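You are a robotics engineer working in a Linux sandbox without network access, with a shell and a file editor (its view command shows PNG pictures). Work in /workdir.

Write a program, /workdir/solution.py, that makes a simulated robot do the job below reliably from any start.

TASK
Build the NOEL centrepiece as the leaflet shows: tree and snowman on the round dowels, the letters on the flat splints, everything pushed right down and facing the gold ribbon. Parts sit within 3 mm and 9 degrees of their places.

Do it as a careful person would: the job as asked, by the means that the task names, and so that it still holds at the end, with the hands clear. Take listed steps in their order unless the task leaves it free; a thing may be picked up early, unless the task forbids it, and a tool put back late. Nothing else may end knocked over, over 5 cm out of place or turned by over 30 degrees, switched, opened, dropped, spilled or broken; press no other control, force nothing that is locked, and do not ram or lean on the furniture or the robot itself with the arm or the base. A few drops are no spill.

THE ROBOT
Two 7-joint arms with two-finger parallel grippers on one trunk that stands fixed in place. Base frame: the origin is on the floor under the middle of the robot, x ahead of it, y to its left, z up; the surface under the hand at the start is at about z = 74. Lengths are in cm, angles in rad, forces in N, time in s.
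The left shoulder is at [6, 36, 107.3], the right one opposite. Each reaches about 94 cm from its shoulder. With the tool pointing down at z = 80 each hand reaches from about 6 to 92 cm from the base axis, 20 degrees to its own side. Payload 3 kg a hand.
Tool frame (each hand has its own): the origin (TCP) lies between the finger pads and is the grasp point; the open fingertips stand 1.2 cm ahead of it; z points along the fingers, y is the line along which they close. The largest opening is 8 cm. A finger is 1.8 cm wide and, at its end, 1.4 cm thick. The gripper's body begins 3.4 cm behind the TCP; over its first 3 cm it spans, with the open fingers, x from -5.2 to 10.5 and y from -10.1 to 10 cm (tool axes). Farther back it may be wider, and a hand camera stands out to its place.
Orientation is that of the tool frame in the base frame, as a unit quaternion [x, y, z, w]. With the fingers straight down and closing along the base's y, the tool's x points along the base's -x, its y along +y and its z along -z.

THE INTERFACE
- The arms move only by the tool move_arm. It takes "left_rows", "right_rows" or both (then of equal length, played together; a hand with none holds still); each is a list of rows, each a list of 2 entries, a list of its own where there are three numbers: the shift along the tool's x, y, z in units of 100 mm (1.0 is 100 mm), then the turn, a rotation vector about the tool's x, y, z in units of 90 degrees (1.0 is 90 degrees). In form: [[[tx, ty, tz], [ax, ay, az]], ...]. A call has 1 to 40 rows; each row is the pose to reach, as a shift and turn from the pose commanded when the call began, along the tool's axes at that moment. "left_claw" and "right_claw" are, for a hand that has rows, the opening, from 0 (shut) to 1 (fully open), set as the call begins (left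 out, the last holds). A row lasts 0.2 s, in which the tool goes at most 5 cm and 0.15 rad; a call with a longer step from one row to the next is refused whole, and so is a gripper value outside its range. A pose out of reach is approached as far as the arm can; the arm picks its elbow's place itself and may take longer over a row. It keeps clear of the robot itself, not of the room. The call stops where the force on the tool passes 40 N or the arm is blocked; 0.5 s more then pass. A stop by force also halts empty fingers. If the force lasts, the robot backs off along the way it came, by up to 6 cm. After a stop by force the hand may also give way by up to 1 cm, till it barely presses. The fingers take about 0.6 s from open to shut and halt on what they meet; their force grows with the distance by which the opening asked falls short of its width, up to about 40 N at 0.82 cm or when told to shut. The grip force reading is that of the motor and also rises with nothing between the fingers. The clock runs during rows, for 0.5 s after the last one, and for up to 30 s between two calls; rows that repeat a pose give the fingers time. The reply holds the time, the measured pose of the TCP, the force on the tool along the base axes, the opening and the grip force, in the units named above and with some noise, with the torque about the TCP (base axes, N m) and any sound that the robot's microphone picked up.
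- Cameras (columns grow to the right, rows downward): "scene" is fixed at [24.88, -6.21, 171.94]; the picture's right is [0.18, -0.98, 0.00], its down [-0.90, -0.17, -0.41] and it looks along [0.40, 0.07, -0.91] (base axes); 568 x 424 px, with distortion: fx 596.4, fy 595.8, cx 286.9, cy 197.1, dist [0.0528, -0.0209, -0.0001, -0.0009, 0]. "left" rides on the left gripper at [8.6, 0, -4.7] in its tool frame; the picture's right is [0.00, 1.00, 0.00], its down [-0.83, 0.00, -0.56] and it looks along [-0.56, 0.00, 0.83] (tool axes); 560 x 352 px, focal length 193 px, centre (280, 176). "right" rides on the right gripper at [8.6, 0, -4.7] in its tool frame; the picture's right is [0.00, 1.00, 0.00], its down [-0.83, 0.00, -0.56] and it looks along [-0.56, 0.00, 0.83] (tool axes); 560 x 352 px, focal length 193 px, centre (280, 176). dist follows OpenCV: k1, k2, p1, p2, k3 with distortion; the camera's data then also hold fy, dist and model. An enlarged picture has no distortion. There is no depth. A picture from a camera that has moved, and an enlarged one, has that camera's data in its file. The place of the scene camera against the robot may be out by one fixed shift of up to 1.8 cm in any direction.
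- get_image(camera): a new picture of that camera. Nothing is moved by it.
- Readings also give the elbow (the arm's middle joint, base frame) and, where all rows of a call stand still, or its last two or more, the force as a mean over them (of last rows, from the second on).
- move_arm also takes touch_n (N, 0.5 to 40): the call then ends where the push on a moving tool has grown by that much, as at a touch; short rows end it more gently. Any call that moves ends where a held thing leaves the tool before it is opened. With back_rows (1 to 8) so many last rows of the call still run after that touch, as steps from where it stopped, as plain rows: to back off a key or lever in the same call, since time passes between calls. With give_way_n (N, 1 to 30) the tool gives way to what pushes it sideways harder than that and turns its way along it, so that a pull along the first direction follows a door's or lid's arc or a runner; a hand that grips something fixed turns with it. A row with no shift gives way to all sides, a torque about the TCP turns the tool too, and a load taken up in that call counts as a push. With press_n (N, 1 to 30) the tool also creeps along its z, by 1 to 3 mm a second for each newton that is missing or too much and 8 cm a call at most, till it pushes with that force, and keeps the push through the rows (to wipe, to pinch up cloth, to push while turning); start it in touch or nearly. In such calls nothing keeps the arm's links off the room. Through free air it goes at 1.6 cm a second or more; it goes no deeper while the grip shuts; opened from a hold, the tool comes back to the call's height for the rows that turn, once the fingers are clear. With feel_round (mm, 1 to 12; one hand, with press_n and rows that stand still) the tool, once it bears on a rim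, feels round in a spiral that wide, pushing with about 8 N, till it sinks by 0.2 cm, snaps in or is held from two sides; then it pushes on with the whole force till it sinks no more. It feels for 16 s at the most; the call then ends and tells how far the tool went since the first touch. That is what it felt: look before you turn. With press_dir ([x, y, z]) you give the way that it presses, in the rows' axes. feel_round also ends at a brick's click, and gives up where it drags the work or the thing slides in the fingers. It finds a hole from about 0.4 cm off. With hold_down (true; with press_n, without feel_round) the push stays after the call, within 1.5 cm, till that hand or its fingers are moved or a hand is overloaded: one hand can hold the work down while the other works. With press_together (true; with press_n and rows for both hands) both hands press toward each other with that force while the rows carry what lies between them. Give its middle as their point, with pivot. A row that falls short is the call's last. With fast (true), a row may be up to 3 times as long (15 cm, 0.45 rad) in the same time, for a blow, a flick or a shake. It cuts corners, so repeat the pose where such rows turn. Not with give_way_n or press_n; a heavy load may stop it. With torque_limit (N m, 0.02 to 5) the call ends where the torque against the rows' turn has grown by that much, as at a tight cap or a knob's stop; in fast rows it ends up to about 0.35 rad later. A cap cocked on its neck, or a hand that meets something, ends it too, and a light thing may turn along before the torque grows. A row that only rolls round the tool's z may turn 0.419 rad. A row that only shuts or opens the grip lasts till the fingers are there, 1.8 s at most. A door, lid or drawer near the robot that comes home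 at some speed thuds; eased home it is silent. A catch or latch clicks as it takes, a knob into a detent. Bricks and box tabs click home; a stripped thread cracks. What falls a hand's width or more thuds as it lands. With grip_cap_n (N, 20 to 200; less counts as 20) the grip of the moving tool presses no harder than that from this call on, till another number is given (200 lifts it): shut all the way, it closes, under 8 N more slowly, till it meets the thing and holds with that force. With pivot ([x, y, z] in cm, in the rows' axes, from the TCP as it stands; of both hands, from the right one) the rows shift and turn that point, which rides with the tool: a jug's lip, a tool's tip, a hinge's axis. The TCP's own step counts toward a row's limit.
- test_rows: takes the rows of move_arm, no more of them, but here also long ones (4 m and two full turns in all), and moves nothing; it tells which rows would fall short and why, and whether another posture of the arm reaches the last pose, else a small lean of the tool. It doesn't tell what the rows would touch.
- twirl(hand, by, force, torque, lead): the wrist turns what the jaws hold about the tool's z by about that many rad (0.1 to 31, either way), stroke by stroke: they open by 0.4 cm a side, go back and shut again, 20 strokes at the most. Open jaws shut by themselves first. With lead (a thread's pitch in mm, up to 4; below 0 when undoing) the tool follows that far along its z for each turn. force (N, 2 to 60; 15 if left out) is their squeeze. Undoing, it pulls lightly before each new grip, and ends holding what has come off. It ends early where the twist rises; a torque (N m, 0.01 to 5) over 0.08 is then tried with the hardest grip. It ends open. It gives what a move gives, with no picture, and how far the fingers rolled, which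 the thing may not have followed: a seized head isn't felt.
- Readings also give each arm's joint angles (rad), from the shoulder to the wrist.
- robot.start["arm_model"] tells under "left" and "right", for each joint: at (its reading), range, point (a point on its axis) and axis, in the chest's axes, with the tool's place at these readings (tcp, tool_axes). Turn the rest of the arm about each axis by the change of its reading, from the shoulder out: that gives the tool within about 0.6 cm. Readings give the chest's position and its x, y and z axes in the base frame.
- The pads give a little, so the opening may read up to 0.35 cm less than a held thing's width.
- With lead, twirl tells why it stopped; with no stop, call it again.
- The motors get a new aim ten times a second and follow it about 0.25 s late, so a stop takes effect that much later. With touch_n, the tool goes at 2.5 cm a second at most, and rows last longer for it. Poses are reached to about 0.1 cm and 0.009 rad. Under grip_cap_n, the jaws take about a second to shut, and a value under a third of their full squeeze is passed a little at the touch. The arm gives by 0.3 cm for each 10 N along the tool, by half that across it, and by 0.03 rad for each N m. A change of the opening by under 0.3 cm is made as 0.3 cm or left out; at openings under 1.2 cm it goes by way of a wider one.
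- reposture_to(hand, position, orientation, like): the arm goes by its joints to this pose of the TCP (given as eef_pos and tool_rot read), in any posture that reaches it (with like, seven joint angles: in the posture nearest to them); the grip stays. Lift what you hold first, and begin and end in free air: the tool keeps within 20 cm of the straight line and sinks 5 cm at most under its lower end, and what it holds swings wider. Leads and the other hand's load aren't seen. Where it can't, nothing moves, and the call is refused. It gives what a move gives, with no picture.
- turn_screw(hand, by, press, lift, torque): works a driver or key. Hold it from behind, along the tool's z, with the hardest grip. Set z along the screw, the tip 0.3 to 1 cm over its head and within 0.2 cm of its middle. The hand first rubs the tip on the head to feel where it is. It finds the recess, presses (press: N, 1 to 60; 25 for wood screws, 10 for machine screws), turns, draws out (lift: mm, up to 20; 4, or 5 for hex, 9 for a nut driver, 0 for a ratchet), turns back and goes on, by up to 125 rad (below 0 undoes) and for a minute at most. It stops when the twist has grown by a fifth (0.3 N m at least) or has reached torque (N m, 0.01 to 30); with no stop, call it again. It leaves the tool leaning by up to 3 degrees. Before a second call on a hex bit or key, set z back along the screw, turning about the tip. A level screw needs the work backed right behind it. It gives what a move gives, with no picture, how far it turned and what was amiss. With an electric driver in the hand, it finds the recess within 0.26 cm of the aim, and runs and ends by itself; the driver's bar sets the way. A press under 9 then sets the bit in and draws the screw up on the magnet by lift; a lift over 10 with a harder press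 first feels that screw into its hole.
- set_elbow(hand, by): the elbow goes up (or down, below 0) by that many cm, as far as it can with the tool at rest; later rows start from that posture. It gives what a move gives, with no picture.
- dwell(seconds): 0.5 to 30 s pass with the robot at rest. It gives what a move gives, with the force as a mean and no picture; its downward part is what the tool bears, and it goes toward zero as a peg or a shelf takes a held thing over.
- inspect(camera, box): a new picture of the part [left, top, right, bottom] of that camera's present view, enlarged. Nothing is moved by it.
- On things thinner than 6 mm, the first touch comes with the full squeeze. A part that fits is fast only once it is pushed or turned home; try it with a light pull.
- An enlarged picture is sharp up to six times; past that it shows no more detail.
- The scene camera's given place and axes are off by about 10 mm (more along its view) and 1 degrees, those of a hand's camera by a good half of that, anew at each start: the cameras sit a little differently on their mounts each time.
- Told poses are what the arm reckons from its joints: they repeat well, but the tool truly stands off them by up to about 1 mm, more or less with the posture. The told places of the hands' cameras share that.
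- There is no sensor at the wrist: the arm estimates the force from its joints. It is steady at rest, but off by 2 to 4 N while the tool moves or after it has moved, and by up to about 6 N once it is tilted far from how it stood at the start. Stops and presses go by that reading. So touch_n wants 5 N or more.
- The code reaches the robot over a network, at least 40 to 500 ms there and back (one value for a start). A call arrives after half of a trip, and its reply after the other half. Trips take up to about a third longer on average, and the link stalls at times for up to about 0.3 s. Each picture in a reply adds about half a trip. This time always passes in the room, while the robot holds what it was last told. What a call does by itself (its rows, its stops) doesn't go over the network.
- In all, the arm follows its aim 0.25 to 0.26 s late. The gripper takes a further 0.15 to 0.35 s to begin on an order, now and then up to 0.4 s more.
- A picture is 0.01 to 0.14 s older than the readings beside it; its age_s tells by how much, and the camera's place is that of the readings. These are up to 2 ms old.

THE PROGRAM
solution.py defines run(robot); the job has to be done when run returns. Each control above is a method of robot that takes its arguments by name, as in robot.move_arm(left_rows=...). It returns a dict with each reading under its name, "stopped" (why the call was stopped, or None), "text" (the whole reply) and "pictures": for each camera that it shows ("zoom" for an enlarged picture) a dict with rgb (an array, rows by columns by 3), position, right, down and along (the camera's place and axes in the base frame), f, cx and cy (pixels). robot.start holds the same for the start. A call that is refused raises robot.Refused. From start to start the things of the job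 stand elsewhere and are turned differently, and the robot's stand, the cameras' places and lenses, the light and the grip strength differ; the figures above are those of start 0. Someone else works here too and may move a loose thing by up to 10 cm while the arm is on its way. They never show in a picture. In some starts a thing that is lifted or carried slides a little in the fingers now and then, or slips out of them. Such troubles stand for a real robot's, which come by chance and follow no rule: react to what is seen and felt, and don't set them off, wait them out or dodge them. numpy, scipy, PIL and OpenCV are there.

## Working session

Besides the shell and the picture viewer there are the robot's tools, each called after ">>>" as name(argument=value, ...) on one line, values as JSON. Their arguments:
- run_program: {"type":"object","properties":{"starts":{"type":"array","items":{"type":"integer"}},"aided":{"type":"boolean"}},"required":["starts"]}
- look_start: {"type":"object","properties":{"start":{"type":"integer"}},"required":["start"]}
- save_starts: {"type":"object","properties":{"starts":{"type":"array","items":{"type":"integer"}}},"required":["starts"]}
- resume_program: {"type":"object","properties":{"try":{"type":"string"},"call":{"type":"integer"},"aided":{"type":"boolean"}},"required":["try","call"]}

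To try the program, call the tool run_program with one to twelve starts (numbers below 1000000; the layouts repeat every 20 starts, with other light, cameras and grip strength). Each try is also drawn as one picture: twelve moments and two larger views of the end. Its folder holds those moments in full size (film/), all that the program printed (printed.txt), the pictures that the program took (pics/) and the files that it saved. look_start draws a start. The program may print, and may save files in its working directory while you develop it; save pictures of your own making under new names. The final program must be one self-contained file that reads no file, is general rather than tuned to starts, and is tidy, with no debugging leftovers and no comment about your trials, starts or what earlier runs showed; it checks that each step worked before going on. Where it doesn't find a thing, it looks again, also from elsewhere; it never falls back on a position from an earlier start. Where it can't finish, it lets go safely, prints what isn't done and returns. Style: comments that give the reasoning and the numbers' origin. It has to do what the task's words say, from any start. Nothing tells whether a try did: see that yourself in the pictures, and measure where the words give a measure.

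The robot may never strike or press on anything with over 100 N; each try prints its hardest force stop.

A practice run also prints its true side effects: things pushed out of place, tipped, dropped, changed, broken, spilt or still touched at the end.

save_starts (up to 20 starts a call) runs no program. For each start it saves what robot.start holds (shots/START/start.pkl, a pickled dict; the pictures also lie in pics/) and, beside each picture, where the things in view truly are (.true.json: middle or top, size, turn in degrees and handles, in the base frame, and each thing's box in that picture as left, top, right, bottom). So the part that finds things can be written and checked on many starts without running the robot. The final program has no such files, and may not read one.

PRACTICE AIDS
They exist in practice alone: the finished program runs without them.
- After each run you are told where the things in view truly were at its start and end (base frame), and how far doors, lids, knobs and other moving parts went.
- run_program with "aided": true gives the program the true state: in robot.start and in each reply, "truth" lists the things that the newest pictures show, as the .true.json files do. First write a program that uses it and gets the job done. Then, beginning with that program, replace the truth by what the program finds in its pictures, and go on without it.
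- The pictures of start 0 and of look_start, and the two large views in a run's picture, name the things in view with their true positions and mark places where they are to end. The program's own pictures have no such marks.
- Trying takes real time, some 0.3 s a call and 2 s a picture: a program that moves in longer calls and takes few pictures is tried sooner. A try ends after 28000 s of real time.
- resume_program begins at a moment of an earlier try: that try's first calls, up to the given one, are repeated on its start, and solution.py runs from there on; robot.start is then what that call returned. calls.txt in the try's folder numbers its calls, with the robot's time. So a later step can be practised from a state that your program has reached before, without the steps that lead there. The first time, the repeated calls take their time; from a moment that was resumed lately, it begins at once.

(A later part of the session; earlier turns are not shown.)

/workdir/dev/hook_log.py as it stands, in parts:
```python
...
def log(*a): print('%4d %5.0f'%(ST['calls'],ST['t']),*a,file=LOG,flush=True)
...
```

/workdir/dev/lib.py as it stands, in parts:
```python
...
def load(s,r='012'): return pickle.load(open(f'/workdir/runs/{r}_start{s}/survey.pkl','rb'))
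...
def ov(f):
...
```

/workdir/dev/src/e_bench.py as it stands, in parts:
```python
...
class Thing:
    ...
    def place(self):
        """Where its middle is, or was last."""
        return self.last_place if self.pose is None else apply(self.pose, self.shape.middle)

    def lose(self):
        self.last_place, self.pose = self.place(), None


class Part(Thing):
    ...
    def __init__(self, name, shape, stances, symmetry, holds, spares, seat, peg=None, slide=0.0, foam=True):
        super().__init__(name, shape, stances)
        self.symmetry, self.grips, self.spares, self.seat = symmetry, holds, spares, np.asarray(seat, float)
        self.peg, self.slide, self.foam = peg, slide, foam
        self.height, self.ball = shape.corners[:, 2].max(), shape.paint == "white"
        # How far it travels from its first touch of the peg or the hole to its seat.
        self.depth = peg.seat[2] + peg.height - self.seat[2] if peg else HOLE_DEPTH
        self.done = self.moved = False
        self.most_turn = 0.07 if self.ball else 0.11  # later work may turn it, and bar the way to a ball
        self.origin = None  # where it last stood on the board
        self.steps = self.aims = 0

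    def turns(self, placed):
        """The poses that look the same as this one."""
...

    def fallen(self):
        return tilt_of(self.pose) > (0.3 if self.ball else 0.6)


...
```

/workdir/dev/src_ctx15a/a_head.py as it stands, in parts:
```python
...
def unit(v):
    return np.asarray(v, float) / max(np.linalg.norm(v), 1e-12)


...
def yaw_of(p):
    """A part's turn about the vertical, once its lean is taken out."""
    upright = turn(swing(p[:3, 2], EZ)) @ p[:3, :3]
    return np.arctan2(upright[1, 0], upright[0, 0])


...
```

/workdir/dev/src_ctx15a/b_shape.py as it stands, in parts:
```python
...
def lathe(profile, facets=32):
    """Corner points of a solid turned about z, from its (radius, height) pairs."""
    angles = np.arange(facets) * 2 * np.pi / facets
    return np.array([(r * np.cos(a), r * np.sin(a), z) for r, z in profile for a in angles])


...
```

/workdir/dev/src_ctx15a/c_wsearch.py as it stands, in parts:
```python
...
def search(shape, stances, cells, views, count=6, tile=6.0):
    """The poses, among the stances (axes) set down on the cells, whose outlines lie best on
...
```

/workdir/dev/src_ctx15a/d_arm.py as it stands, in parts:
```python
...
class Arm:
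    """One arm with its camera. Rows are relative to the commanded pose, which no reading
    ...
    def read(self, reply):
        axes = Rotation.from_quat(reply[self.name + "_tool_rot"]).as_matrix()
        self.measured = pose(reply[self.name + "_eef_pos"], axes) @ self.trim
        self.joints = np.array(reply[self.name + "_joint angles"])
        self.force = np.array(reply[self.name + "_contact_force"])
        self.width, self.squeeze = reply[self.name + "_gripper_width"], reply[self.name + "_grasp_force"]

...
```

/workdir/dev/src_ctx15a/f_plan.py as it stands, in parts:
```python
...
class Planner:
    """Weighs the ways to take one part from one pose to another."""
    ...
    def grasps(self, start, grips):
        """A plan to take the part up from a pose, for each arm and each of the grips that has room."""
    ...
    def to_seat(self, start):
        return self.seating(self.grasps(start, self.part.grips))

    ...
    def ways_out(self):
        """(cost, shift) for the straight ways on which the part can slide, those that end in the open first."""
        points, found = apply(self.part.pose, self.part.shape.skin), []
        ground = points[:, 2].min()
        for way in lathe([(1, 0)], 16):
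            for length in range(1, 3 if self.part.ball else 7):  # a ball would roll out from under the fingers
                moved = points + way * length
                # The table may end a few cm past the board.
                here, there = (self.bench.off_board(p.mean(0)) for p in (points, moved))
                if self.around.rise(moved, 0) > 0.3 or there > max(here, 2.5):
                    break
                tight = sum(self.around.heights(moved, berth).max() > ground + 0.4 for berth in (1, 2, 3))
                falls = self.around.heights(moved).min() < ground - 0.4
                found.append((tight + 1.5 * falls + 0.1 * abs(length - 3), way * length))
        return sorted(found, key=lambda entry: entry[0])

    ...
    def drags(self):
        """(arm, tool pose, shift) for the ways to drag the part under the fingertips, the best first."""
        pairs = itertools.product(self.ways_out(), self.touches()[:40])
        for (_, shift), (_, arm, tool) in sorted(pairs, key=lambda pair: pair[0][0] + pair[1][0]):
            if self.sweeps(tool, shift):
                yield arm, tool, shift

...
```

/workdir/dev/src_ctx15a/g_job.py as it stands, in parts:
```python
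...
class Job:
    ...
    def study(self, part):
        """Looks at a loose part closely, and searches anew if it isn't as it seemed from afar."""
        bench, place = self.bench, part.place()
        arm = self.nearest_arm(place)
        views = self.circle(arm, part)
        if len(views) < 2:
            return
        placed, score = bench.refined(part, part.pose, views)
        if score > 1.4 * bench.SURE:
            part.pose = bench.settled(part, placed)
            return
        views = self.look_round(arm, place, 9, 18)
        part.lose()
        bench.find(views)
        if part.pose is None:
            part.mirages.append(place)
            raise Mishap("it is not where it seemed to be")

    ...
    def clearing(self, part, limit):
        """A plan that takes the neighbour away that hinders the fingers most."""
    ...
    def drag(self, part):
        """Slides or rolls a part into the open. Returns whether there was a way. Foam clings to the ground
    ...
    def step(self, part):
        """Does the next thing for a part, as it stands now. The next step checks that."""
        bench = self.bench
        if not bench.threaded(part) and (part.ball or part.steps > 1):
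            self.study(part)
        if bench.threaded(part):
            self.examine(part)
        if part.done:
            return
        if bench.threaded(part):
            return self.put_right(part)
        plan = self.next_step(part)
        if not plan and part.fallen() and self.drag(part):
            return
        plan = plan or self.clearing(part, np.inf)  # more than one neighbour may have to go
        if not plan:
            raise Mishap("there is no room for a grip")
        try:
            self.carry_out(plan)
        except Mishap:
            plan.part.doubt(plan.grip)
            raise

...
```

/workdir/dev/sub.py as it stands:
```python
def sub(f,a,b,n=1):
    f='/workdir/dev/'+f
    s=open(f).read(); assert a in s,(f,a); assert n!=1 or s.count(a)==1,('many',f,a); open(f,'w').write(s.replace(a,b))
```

View /tmp/m.png

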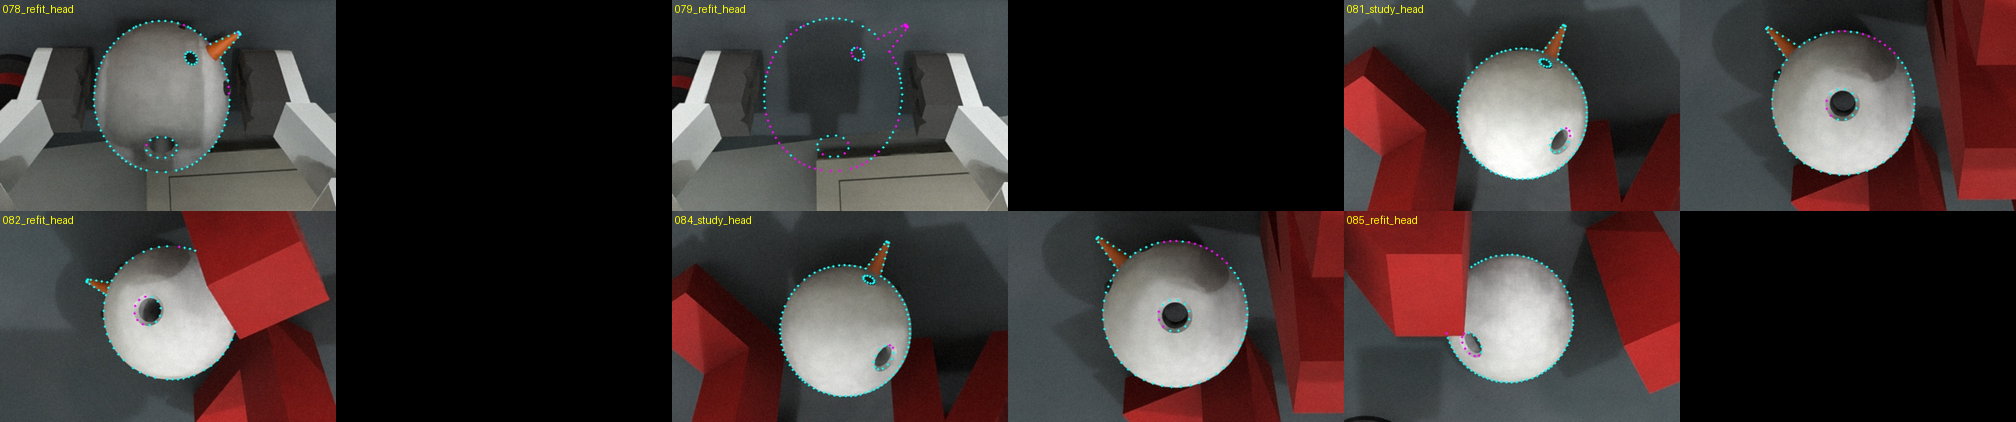

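```bash
cd /workdir/dev; cat > stat_ball2.py <<'E'
import sys,re,glob,numpy as np,collections
R=collections.defaultdict(list)
for f in sorted(glob.glob('/workdir/runs/*/log.txt')):
    n=int(f.split('/')[-2][:3])
    if n<int(sys.argv[1]): continue
    L=open(f).read().split('\n')
    for i,l in enumerate(L):
        if re.search('PICK the (head|body)',l):
            j=i+1
            while j<len(L) and not re.search('PICK|BUILD|sight|MISHAP step|PRESENT|let go',L[j]): j+=1
            B=L[i:j+1]; m=re.search(r'PICK the (\S+) .*open (\S+) .* to \[.*?\] yaw (\S+) lean \[(.*?)\]',l)
            if not re.search(r'to \[\s*\S+\s+\S+\s+(77\.[5-8]|82\.[0-3])\]',l): continue
            lean=np.hypot(*map(float,m[4].split()))
            cl=[re.search(r'close \S+ (\S+) (\S+) (\S+)',x) for x in B if ' close ' in x]
            rel=[re.search(r'rel \[(.*?)\]',x)[1].split() for x in B if 'rel [' in x]
            R[(m[1],abs(round(float(m[3])/15)*15))].append('%s:%d,o%s,%s%s%s'%(f.split('/')[-2][9:],round(lean),m[2],'|'.join(c[3] for c in cl),' x'+rel[0][0] if rel else '',' !!' if 'MISHAP' in B[-1] else ''))
for k in sorted(R): print(k,len(R[k]),'  '.join(R[k]))
E
python3 stat_ball2.py 48
```

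```text
('body', 0) 31 56:0,o6.4,3.4 x0.11  62:12,o6.4, !!  64:0,o6.4,1.2 x0.03  66:0,o6.4,0.8 x0.03  67:0,o6.4,1.1 x-0.08  68:12,o6.4,1.3 x0.08  73:0,o6.4, !!  73:0,o6.4, !!  73:0,o6.4, !!  73:0,o6.4, !!  73:0,o6.4, !!  73:0,o6.4, !!  73:0,o6.4, !!  75:0,o6.4,3.5|4.0|3.1 x0.05 !!  76:0,o6.4,2.5 x-0.02  81:0,o6.4,3.2 x0.03  82:12,o6.4, !!  84:0,o6.4,0.6 x0.02  86:0,o6.4,1.2 x-0.  87:0,o6.4,1.4 x-0.07  88:12,o6.4,1.1 x0.04  96:0,o6.4,3.7|3.2 x-0.14  94:0,o6.4,1.2 x0.02  96:0,o6.4,1.6 x-0.18  101:12,o6.4,0.9 x-0.09  102:12,o6.4,1.2 x0.03  104:0,o6.4,0.7 x-0.  97:0,o6.4,1.5 x0.06  106:0,o6.4,1.5 x0.02  107:0,o6.4,1.5 x-0.41  108:12,o6.4,1.5 x-0.03
('body', 15) 5 53:0,o6.4,2.0 x0.02  58:12,o6.4,1.8 x0.02  59:0,o6.4,3.2 x-0.01  60:0,o6.4,1.8 x0.01  61:0,o6.4,2.2 x-0.04
('body', 30) 4 50:12,o6.4,1.8 x0.02 !!  51:12,o6.4,2.5 x-0.06  54:0,o6.4,1.5 x-0.06  57:0,o6.4,1.6 x0.04
('body', 45) 31 49:0,o6.4,2.0|2.7 x-0.68  50:11,o6.4,1.3 x0.  55:0,o6.4,1.2 x0.08  63:24,o6.4,1.4 x0.12  65:11,o6.4,0.5 x-0.09  70:11,o6.4,1.5 x0.01 !!  71:11,o6.4,4.0 x0.02 !!  73:0,o6.4,1.8 x-0.01  74:0,o6.4,1.2 x0.01  75:58,o6.4,1.8 x-0.09  75:48,o6.4,1.5 x0.14 !!  79:0,o6.4,2.2 x0.  83:24,o6.4,1.5 x0.02 !!  83:24,o6.4,1.4 x0.01  85:11,o6.4,1.0 x-0.06  89:0,o6.4,1.9 x-0.01  90:11,o6.4,1.6 x0.1  91:12,o6.4,1.0 x-0.05  94:0,o6.4,1.7 x0.02  95:0,o6.4, !!  95:11,o6.4,2.3 x0.02  91:11,o6.4,1.7 x0.  94:0,o6.4, !!  95:0,o6.4,1.1 x-0.03  103:24,o6.4,1.7 x-0.04  99:0,o6.4,1.7 x-0.03  105:11,o6.4,1.3 x0.01  109:0,o6.4,1.9 x-0.11  109:11,o6.4,1.6 x-0.02  110:12,o6.4,1.0 x0.01  111:11,o6.4,1.8 x-0.01
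('body', 75) 1 52:0,o6.4,1.7 x-0.06
('body', 90) 16 62:0,o6.4,1.7 x-0.03  70:24,o6.4,4.3|2.0 x0.03  71:36,o6.4,0.9 x0.  71:36,o6.4,1.8 x0.09  72:0,o6.4,1.9 x-0.08  77:0,o6.4,1.9 x0.04  78:0,o6.4,1.0 x0.03  80:0,o6.4,1.5 x-0.01  82:0,o6.4,1.1 x-0.02  92:0,o6.4,1.4 x-0.01  93:0,o6.4,1.4 x0.06  92:0,o6.4,2.3 x-0.  93:12,o6.4,1.0 x0.01  100:0,o6.4,1.2 x0.01  98:0,o6.4,1.7 x0.15  112:0,o6.4,1.1 x0.
('body', 120) 2 73:44,o6.4,6.5|4.1|3.8|2.4 x0.04 !!  75:43,o5.8,6.1|4.9|2.6|2.4|3.2 x-0.33
('head', 0) 27 49:0,o5.3,1.5 x-0.43  55:12,o5.3,2.5 x0.03  60:12,o5.3,2.1 x-0.01  62:12,o5.3,2.4 x-0.  65:0,o5.3,1.8 x-0.13  67:12,o5.3,2.5 x-0.  68:0,o5.3,1.9|2.7 x-0.8  70:12,o5.3,2.8 x-0.02 !!  74:0,o5.3,1.2 x-0.05  80:12,o5.3,1.7 x-0.1  81:36,o5.3,2.2 x0.22  82:12,o5.3,2.1 x-0.02  83:12,o5.3,1.5 x0.3  85:0,o5.3,5.2|4.9|6.2|5.3|4.6 x-0.04  87:12,o5.3,1.8 x-0.04  88:0,o5.3,5.4|4.9|2.8 x0.01  89:0,o5.3,2.3 x-0.05  95:12,o5.3,2.5 x0.03  95:12,o5.3,2.0 x0.04  100:12,o5.3,3.1 x-0.01  101:36,o5.3,2.2 x0.04  102:12,o5.3,1.9 x-0.19  103:12,o5.3,2.2|3.1 x0.75  105:0,o5.3,4.8|5.9|5.6|5.5|5.0 x0.03  108:0,o5.3,3.7|4.4|3.1 x0.05  109:0,o5.3,3.3 x-0.06  110:12,o5.3,3.2 x-0.04
('head', 15) 3 50:0,o5.3,2.6 x-0.08  53:0,o5.3,2.7 x-0.01  61:24,o5.3,3.0 x-0.01
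('head', 30) 4 51:12,o5.3,2.8 x-0.  56:0,o5.3,3.0 x-0.04  57:0,o5.3,2.5 x-0.01  59:0,o5.3,2.6 x-0.09
('head', 45) 28 52:0,o5.3,1.9 x-0.  54:24,o5.3,2.0 x0.17  64:11,o5.3,2.1 x0.04  70:24,o5.3,2.4 x-0.05  71:11,o4.7,1.7 x0.02 !!  71:0,o5.3,1.8 x0.03  72:0,o5.3,2.3 x0.3 !!  72:24,o5.3,2.4|2.0 x-0.77  76:0,o5.3,5.1|5.0|4.1 x0.03  77:0,o5.3,2.4 x-0.01  79:0,o5.3,2.4 x-0.09  84:11,o5.3,2.3 x0.02  90:11,o5.3,1.9 x0.08  91:12,o5.3,2.3 x-0.  92:0,o5.3,4.4|5.1|3.5|5.4|4.6 x0.16  93:12,o5.3,3.0 x0.08  94:24,o5.3,1.9 x-0.23  96:0,o5.3,2.4 x-0.1  91:11,o4.7,2.0 x-0.09  92:0,o5.3,2.8 x-0.05  93:12,o5.3,2.9 x0.05  94:24,o5.3,2.5 x-0.18  96:0,o5.3,2.1 x0.04  104:11,o5.3,2.4 x0.01  97:0,o5.3,5.2|5.8|4.9|5.0|5.5 x0.06  99:0,o5.3,2.9 x-0.09  111:11,o4.7,0.0 !!  112:0,o5.3,1.5 x-0.24
('head', 135) 2 78:0,o5.3,2.3 x-0.  98:0,o5.3,3.4 x0.02
('head', 150) 1 58:12,o5.3,3.1 x-0.05
('head', 165) 1 63:0,o5.3,2.3 x-0.05
('head', 180) 4 66:0,o5.3,2.4 x-0.01  74:35,o5.3,7.0|3.7|5.2 x0.01 !!  86:0,o5.3,3.4 x0.01  106:0,o5.3,5.3|5.4|4.3|3.7|4.0 x0.03
```

```bash
cd /workdir/dev; cat > e.py <<'E'
from sub import sub
sub('src/e_bench.py','''        self.steps = self.aims = 0
''','''        self.steps = self.aims = 0
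        self.drags = []  # from where it has been dragged, and which way
''')
sub('src/e_bench.py','''    def fallen(self):
''','''    def vain_ways(self):
        """The ways it has been dragged without leaving its place."""
        return [way for place, way in self.drags if np.linalg.norm(place - self.place()) < 0.5]

    def fallen(self):
''')
sub('src/f_plan.py','''        for way in lathe([(1, 0)], 16):
''','''        for way in (way for way in lathe([(1, 0)], 16) if all(way @ vain < 0.6 for vain in self.part.vain_ways())):
''')
sub('src/g_job.py','''                part.lose()
                part.moved = False
''','''                part.drags.append((part.place(), unit(shift)))
                part.lose()
                part.moved = False
''')
sub('src/g_job.py','''        if not plan and part.fallen() and self.drag(part):
            return
        plan = plan or self.clearing(part, np.inf)  # more than one neighbour may have to go
''','''        if not plan:
            plan = self.clearing(part, np.inf)  # more than one neighbour may have to go
            if part.fallen() and not (plan and part.vain_ways()) and self.drag(part):
                return
''')
E
python3 e.py; ./build.sh hook_log.py; cat > t.py <<'E'
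exec(open('/workdir/dev/lib.py').read())
import time
d=ov('/workdir/runs/058_start111/ov/080_find.pkl'); b=d['bench']; T=d['T']; h=T['the head']
for t in b.things:
    if t.pose is not None and np.linalg.norm(t.place()-h.place())<15: print(t.name,t.place(),np.degrees(yaw_of(t.pose)))
print(h.pose)
class R:
    start={**{n+'_tool_rot':[0,1,0,0] for n in('left','right')},**{n+k:v for n in('left','right') for k,v in (('_eef_pos',[50,0,100]),('_joint angles',[0]*7),('_contact_force',[0]*3),('_gripper_width',8),('_grasp_force',0))}}
arms=[Arm(R,n,[]) for n in('left','right')]
for w in [()]+[(T[n],) for n in('the N','the O','the L','the E','the hat')]+[(T['the N'],T['the L'])]:
    p=Planner(b,arms,h,*w); print([x.name for x in w],len(p.grasps(h.pose,h.grips)),len(p.grasps(h.pose,h.spares)),len(p.to_seat(h.pose)))
print(Planner(b,arms,h).ways_out()[:8])
E
python3 t.py; echo "/workdir/runs/058_start111/state_08.pkl 8 59.4 -25.1 76.6" > resume.txt; sed -n '646,652p' ../runs/058_start111/calls.txt
```

```text
the head [ 53.479 -25.777  76.594] 135.89767067010445
the hat [ 60.606 -30.991  75.839] -136.08603788271114
the N [ 49.734 -29.24   77.923] 0.23933297897146802
the L [ 52.422 -21.181  78.015] 119.65040005275303
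the O [ 45.126 -20.875  77.966] 63.8369471793827
the E [ 45.619 -28.987  78.002] -7.994384070956436
[[ -0.716  -0.698   0.009  53.116]
 [  0.521  -0.542  -0.66  -24.37 ]
 [  0.466  -0.467   0.752  75.504]
 [  0.      0.      0.      1.   ]]
[] 0 0 0
['the N'] 0 21 0
['the O'] 0 0 0
['the L'] 0 24 0
['the E'] 0 0 0
['the hat'] 0 0 0
['the N', 'the L'] 0 58 0
[(np.float64(1.1), array([2., 0., 0.])), (np.float64(1.1), array([ 1.848, -0.765,  0.   ])), (np.float64(2.1), array([1.848, 0.765, 0.   ])), (np.float64(2.1), array([ 0.765, -1.848,  0.   ])), (np.float64(2.1), array([ 1.414, -1.414,  0.   ])), (np.float64(2.2), array([1., 0., 0.])), (np.float64(2.2), array([0.924, 0.383, 0.   ])), (np.float64(2.2), array([ 0.707, -0.707,  0.   ]))]
646 808.5 s dwell
647 809.6 s dwell
648 809.8 s inspect
649 811.4 s move_arm
650 812.7 s move_arm
651 814.1 s move_arm
652 815.4 s move_arm
```

```bash
cd /workdir; cat dev/resume.txt; ls runs | tail -12; wc -l solution.py; tail -5 runs/058_start111/calls.txt; ls runs/058_start111
```

```text
/workdir/runs/058_start111/state_08.pkl 8 59.4 -25.1 76.6
057_start104
057_start97
057_start98
057_start99
058_start105
058_start106
058_start107
058_start108
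058_start109
058_start110
058_start111
058_start112
2450 solution.py
1247 1870.9 s move_arm
1248 1874.2 s move_arm
1249 1876.3 s move_arm
1250 1876.6 s test_rows
1251 1880.3 s move_arm
calls.txt
film
film.png
log.txt
ov
pics
printed.txt
solution.py
state_00.pkl
state_01.pkl
state_02.pkl
state_03.pkl
state_04.pkl
state_05.pkl
state_06.pkl
state_07.pkl
state_08.pkl
```

```bash
cd /workdir/dev; cat hook_log.py; cat build.sh; cat lg.sh
```

```text
# ---- dev hook: logging
import pickle, time, os, traceback
np.set_printoptions(precision=2,suppress=True,linewidth=200)
LOG=open('log.txt','w'); ST=dict(t=0,calls=0,n=0,truth=[]); FITS=[]; RT={}
def log(*a): print('%4d %5.0f'%(ST['calls'],ST['t']),*a,file=LOG,flush=True)
class Spy:
    def __init__(s,r): s.r=r; s.start=r.start; s.Refused=r.Refused
    def __getattr__(s,k):
        f=getattr(s.r,k)
        def g(**kw):
            ST['calls']+=1
            t0=time.time(); r=f(**kw); e=RT.setdefault(k,[0,0]); e[0]+=1; e[1]+=time.time()-t0
            ST['t']=r.get('time_s',ST['t'])
            if r.get('truth'): ST['truth']=r['truth']
            if k=='move_arm':
                n='left' if 'left_rows' in kw else 'right'
                tail=[l for l in r['text'].split('\n') if 'heard' in l or 'sound' in l]
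                if r['stopped'] or tail: log('   STOP',(r['stopped'] or '').split(';')[0][11:],tail,r[n+'_eef_pos'],r[n+'_contact_force'])
            if k=='test_rows' and 'short' in r['text']: log('   test',r['text'][:5],r['text'].split('(',1)[-1][:110])
            return r
        return g
def draw(shape,placed,view,others=(),warp=np.eye(4)):
    img=np.ascontiguousarray(np.uint8(np.clip(view.rgb,0,255)))
    index,crease,points,pixels,normals=outline(shape,warp@placed,view,[*others,*in_the_way(view,shape)])
    if len(index)<2: return img
    off,sure=find_edges(view,pixels,normals,shape.paints[index],crease,0.08*np.median(view.scale(points)))
    for p,s in zip(pixels,sure):
        cv2.circle(img,tuple(int(round(x)) for x in p*16),24,(0,255,255) if s>0.5 else (255,0,255),-1,cv2.LINE_AA,4)
    return img
_bfit=Bench.fit
def bfit(self,thing,guess,views,**o):
    r=_bfit(self,thing,guess,views,**o); del FITS[:-150]; FITS.append((thing,guess,views,o,r,self.solids(thing,self.leaflet)[1:])); return r
Bench.fit=bfit
def dump(tag,thing):
    F=[f for f in FITS if f[0] is thing]
    if not F: return ''
    thing,guess,views,o,(X,sc,seen),others=max(F,key=lambda f:f[4][1]); ST['n']+=1
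    name='%03d_%s_%s'%(ST['n'],tag,thing.name[4:].replace("'s ",'_').replace(' ','_'))
    os.makedirs('ov',exist_ok=True)
    if views: cv2.imwrite('ov/'+name+'.jpg',np.hstack([draw(thing.shape,X,v,others,squashed(v,o.get('squash',(1,))[0])) for v in views[:2]])[...,::-1])
    pickle.dump(dict(guess=guess,X=X,o=o,thing=thing.name,others=[(t.name,t.pose) for t in JOB[0].bench.things if t.pose is not None and t is not thing],frame=JOB[0].bench.frame,
        views=[dict(tool=v.tool,camera=v.camera,f=v.f,middle=v.middle,jpg=cv2.imencode('.png',np.uint8(np.clip(v.rgb,0,255)))[1],opening=v.opening,gains=v.gains,load=v.load and (v.load.part.name,v.load.pose)) for v in views]),open('ov/'+name+'.pkl','wb'))
    d=apply(X,thing.shape.middle)-apply(guess,thing.shape.middle)
    return '[%d] sc %.2f seen %.0f d %s r %s n%d'%(ST['n'],sc,seen,d,np.degrees(rotvec_of(X@inverse(guess))).round(1),len(F))
def wrapm(cls,name,after=None,before=None):
    f=getattr(cls,name)
    def g(self,*a,**k):
        if before: before(self,*a,**k)
        try: r=f(self,*a,**k)
        except Mishap as e:
            if after: after(self,'MISHAP',*a,**k)
            log('  MISHAP',name,e); raise
        if after: after(self,r,*a,**k)
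        return r
    setattr(cls,name,g)
def pl(s,r,poses,**o):
    if r and 'short' in r: log('   play',r,'miss %.2f %.3f'%gap(poses[-1],s.measured),'trim',s.trim[:3,3])
wrapm(Arm,'play',pl)
def clear(*a,**k): FITS.clear()
def say(p):
    g=p.grip.tool; y,l=yaw_and_lean(p.goal@g); y0,l0=yaw_and_lean(p.start@g)
    return f"{p.part.name} {p.arm.name} cost {p.cost:.2f} w {p.grip.width:.1f} open {p.opening:.1f} at {(g[:3,3]+.3*g[:3,2]).round(1)} from {p.part.place().round(1)} yaw {np.degrees(y0):.0f} to {p.goal[:3,3].round(1)} yaw {np.degrees(y):.0f} lean {np.degrees(l[:2]).round()} rise {p.rise:.2f}"
def ih(s,r,arm,*a):
    if not isinstance(r,str): LAST['held']=r
    rel='' if isinstance(r,str) else 'rel %s %s'%(((r@arm.load.grip.tool)@pose(EZ*.3))[:3,3]-EZ*.3,np.degrees(rotvec_of(r@arm.load.grip.tool)).round(1))
    log('   hand w',arm.width,'N',arm.squeeze,rel,dump('hand',arm.load.part).split(' d ')[0],'n',len(FITS),'z %.2f'%arm.measured[2,3],'F',arm.force)
wrapm(Job,'in_hand',ih,clear)
wrapm(Job,'sight',lambda s,r,arm,part,h: log('   sight',r if isinstance(r,str) else r-apply(s.bench.frame,part.seat+EZ*part.depth),dump('peg',part.peg) if part.peg else ''),clear)
wrapm(Job,'examine',lambda s,r,part: log('  examine',part.name,'' if part.pose is None else (apply(inverse(s.bench.frame),part.place())-part.seat-part.shape.middle,'yaw %.1f tilt %.1f'%(np.degrees(yaw_of(part.pose)),np.degrees(tilt_of(part.pose)))),dump('exam',part).split(' d ')[0]),clear)
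wrapm(Job,'pick',None,lambda s,p: log('PICK',say(p),'q',p.arm.joints))
LAST={}
wrapm(Job,'sink',lambda s,r,arm,e,t,w,l: log('   sink',w,r,'' if isinstance(r,str) else 'foot %s'%((arm.measured@LAST['held']-e)[:3,3])))
wrapm(Job,'adjust',None,lambda s,p: log('ADJUST',say(p)))
wrapm(Job,'let_go',None,lambda s,arm,pl: log('   let go w',arm.width,arm.squeeze,'F',arm.force,'foot',(arm.measured@LAST.get('held',np.eye(4))-pl)[:3,3]))
wrapm(Arm,'close',lambda s,r,o,w: log('   close %.2f'%o,r,s.width,s.squeeze))
wrapm(Arm,'untwist',lambda s,r,g: log('   untwist',s.name,s.joints))
wrapm(Job,'next_step',lambda s,r,p: time.process_time()-LAST['c']>8 and log('   planned in %.0f'%(time.process_time()-LAST['c'])),lambda s,p: LAST.update(c=time.process_time()))
wrapm(Job,'pick'); wrapm(Job,'insert'); wrapm(Job,'set_down')
wrapm(Job,'calibrate',lambda s,r,arm,p: log('calib',arm.name,r if r is None or isinstance(r,str) else r[:3,3]))
wrapm(Job,'put_away',None,lambda s,a: log('PUT AWAY'))
def rf(s,r,thing,views,close=True):
    if close or not r: log('   refit',thing.name,r,dump('refit',thing))
wrapm(Bench,'refit',rf,clear)
def fnd(s,r,views):
    log('find: missing',[t.name for t in s.things if t.pose is None],'found',[(t.name,t.place().round(1).tolist(),round(np.degrees(tilt_of(t.pose)))) for t in ST['miss'] if t.pose is not None] if len(ST['miss'])<6 else '','cpu %.0f'%(time.process_time()-ST['c']))
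    if len(ST['miss'])<6 or any(t.pose is None for t in s.things):
        ST['n']+=1; os.makedirs('ov',exist_ok=True)
        pickle.dump(dict(missing=[t.name for t in ST['miss']],poses=[t.pose for t in s.things],done=[p.done for p in s.parts],frame=s.frame,views=[dict(tool=v.tool,camera=v.camera,f=v.f,middle=v.middle,jpg=cv2.imencode('.jpg',np.uint8(np.clip(v.rgb,0,255)),[1,97])[1],opening=v.opening,gains=v.gains,load=None) for v in views]),open('ov/%03d_find.pkl'%ST['n'],'wb'))
    FITS.clear()
def fnd0(s,views): ST['miss']=[t for t in s.things if t.pose is None]; ST['c']=time.process_time()
wrapm(Bench,'find',fnd,fnd0)
def checkpoint(s,part):
    if part.steps>1: return
    pickle.dump(dict(frame=s.bench.frame,poses=[t.pose for t in s.bench.things],done=[p.done for p in s.bench.parts],arms=[(a.mount,a.gains,a.trim,a.aim) for a in s.arms],call=ST['calls']),open('state_%02d.pkl'%s.bench.parts.index(part),'wb'))
    log('== BUILD',s.bench.parts.index(part),part.name)
wrapm(Job,'step',None,checkpoint)
wrapm(Job,'study',lambda s,r,part: log('  study',part.name,'' if part.pose is None else (part.place().round(1),'up',part.pose[:3,2],'yaw %.0f'%np.degrees(yaw_of(part.pose))),dump('study',part)),clear)
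def pres(s,r,g):
    if not isinstance(r,str): log('PRESENT',say(r[0]._replace(start=r[0].goal)),'giver z',g.measured[:3,2],'taker z',r[1][:3,2],'q',g.joints)
wrapm(Job,'present',pres); wrapm(Job,'hand_over'); wrapm(Job,'withdraw',None,lambda s,a: log('   withdraw',a.name,[(b.width,b.squeeze,b.force) for b in s.arms]))
wrapm(Job,'drag',lambda s,r,p: log('   dragged to',s.active.measured[:3,3],'F',s.active.force),lambda s,p: log('DRAG',p.name,p.place()))
JOB=[]
def run(robot):
    job=Job(Spy(robot)); JOB.append(job); t0=time.time()
    if robot.start['time_s']>1:
        words=open('/workdir/dev/resume.txt').read().split(); S=pickle.load(open(words[0],'rb'))
        ST['calls']=S['call']
        def prepare():
            job.bench=Bench(S['frame'])
            for t,p in zip(job.bench.things,S['poses']): t.pose=p
            for t,d in zip(job.bench.parts,S['done']): t.done=d
            for a,v in zip(job.arms,S['arms']): a.mount,a.gains,a.trim,a.aim=v; a.read(robot.start)
            if words[1:]:
                p=job.bench.parts[int(words[1])]; p.pose=None; p.last_place=np.array(words[2:5],float); p.steps=1
                for a in job.arms: a.aim=a.measured
                globals().get('DROPPED',set()).add(int(words[1]))
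        job.prepare=prepare
    job.work()
    import resource; log('END cpu %.0f real %.0f MB %d'%(time.process_time(),time.time()-t0,resource.getrusage(0).ru_maxrss//1024),{k:(v[0],round(v[1])) for k,v in RT.items()})
#!/bin/bash
# build.sh [hook.py ...]: concatenates the sources (and dev hooks) into solution.py
cd /workdir/dev
python3 - "$@" <<'PY'
import sys,glob
parts=[open(f).read().strip('\n') for f in sorted(glob.glob('src/*.py'))+sys.argv[1:]]
open('/workdir/solution.py','w').write('\n\n\n'.join(parts)+'\n')
PY
python3 -m py_compile /workdir/solution.py
#!/bin/bash
# compact log view: lg.sh RUN from to
grep -v "   test" /workdir/runs/$1/log.txt | awk -v a=${2:-0} -v b=${3:-99999} '$1>=a && $1<=b {$2=""; print}' | grep -v "refit.*True" | sed 's/ seen [0-9]* / /; s/ F \[.*//; s/ q \[.*//; s/ \+/ /g; s/\[ /[/g' | cut -c1-180
```

```bash
cd /workdir/dev; ./lg.sh 058_start111 540 760; python3 -c "
import pickle;print(pickle.load(open('/workdir/runs/058_start111/state_08.pkl','rb'))['call'])"; sed -n 635,660p ../runs/058_start111/calls.txt
```

```text
540 PICK the body right cost 1.43 w 5.0 open 6.4 at [-0. -0. 2.2] from [57.9 -11.9 77.1] yaw -160 to [48.3 -7.1 77.6] yaw 45 lean [-8. 8.] rise 3.10
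550 STOP row 3 (right hand): the held thing left the tool [] [57.88, -12.0, 77.51] [-1.2, 0.3, -0.2]
558 close 4.00 True 3.92 1.8
559 hand w 3.92 N 1.8 rel [-0.01 0.01 0.11] [0. -0.2 -1.6] [69] sc 0.79 n 1 z 77.55
562 hand w 3.92 N 1.1 rel [-0. 0.02 0.11] [-0.1 -0.4 -1.7] [70] sc 0.77 n 1 z 80.55
571 sight [0.03 0.11 0.01] [71] sc 0.98 d [0.05 0.1 0.09] r [0.2 0.2 -0.2] n1
574 hand w 3.92 N 1.7 rel [-0.04 0.02 0.14] [0.2 -0.1 -1.4] [72] sc 0.78 n 1 z 93.08
576 hand w 3.92 N 1.4 rel [-0.04 0.02 0.13] [0.3 -0.1 -1.4] [73] sc 0.75 n 78 z 90.23
580 hand w 3.95 N 1.9 rel [0.1 0.01 -0.12] [-0.1 -1.2 -1.1] [74] sc 0.73 n 3 z 88.53
580 sink 0.55 True foot [-0.02 -0.06 0.28]
584 let go w 4.69 0.1
611 examine the body (array([0.03, 0.11, 0.09]), 'yaw -3.6 tilt 0.2') [75] sc 0.79 seen 156
611 == BUILD 8 the head
623 study the head (array([59.4, -25.1, 76.6]), 'up', array([0., -0., 1.]), 'yaw -56') [76] sc 0.84 d [0.03 -0.01 0.08] r [-0.1 -0.2 -0.5] n1
624 PICK the head right cost 2.25 w 3.9 open 4.7 at [-0. -0. 1.8] from [59.4 -25.1 76.6] yaw -11 to [48.3 -7.1 82.1] yaw 45 lean [-8. 8.] rise 0.00
632 STOP row 3 (right hand): the held thing left the tool [] [59.7, -25.58, 76.9] [0.5, -0.3, -0.4]
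638 close 2.90 True 2.94 0.0
648 refit the head False [79] sc 0.32 d [-0.2 0. 0.01] r [0.1 0.2 4.2] n1
648 MISHAP pick it has moved
648 MISHAP pick it has moved
648 MISHAP step it has moved
678 find: missing [] found [('the head', [53.5, -25.8, 76.6], 41)] cpu 3
690 study the head (array([53.5, -25.8, 76.5]), 'up', array([0.02, -0.64, 0.76]), 'yaw 136') [81] sc 0.83 d [0.02 -0.01 -0.06] r [1. 0.1 0.2] n1
690 planned in 13
690 DRAG the head [53.5 -25.79 76.54]
697 dragged to [55.25 -25.53 82.13]
723 find: missing [] found [('the head', [53.5, -25.8, 76.5], 41)] cpu 3
737 study the head (array([53.5, -25.8, 76.5]), 'up', array([0.02, -0.65, 0.76]), 'yaw 136') [84] sc 0.82 d [0.02 0.01 -0.03] r [3.8 4.1 1.9] n1
737 planned in 12
737 DRAG the head [53.51 -25.81 76.55]
744 dragged to [55.21 -26.1 81.74]
611
635 794.6 s dwell
636 795.8 s dwell
637 797.1 s dwell
638 798.3 s dwell
639 799.5 s dwell
640 800.6 s dwell
641 801.8 s dwell
642 803.0 s dwell
643 804.2 s dwell
644 805.4 s dwell
645 807.3 s move_arm
646 808.5 s dwell
647 809.6 s dwell
648 809.8 s inspect
649 811.4 s move_arm
650 812.7 s move_arm
651 814.1 s move_arm
652 815.4 s move_arm
653 816.8 s move_arm
654 818.3 s move_arm
655 818.5 s test_rows
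656 825.6 s move_arm
657 825.8 s inspect
658 826.1 s inspect
659 826.4 s inspect
660 826.7 s inspect
```

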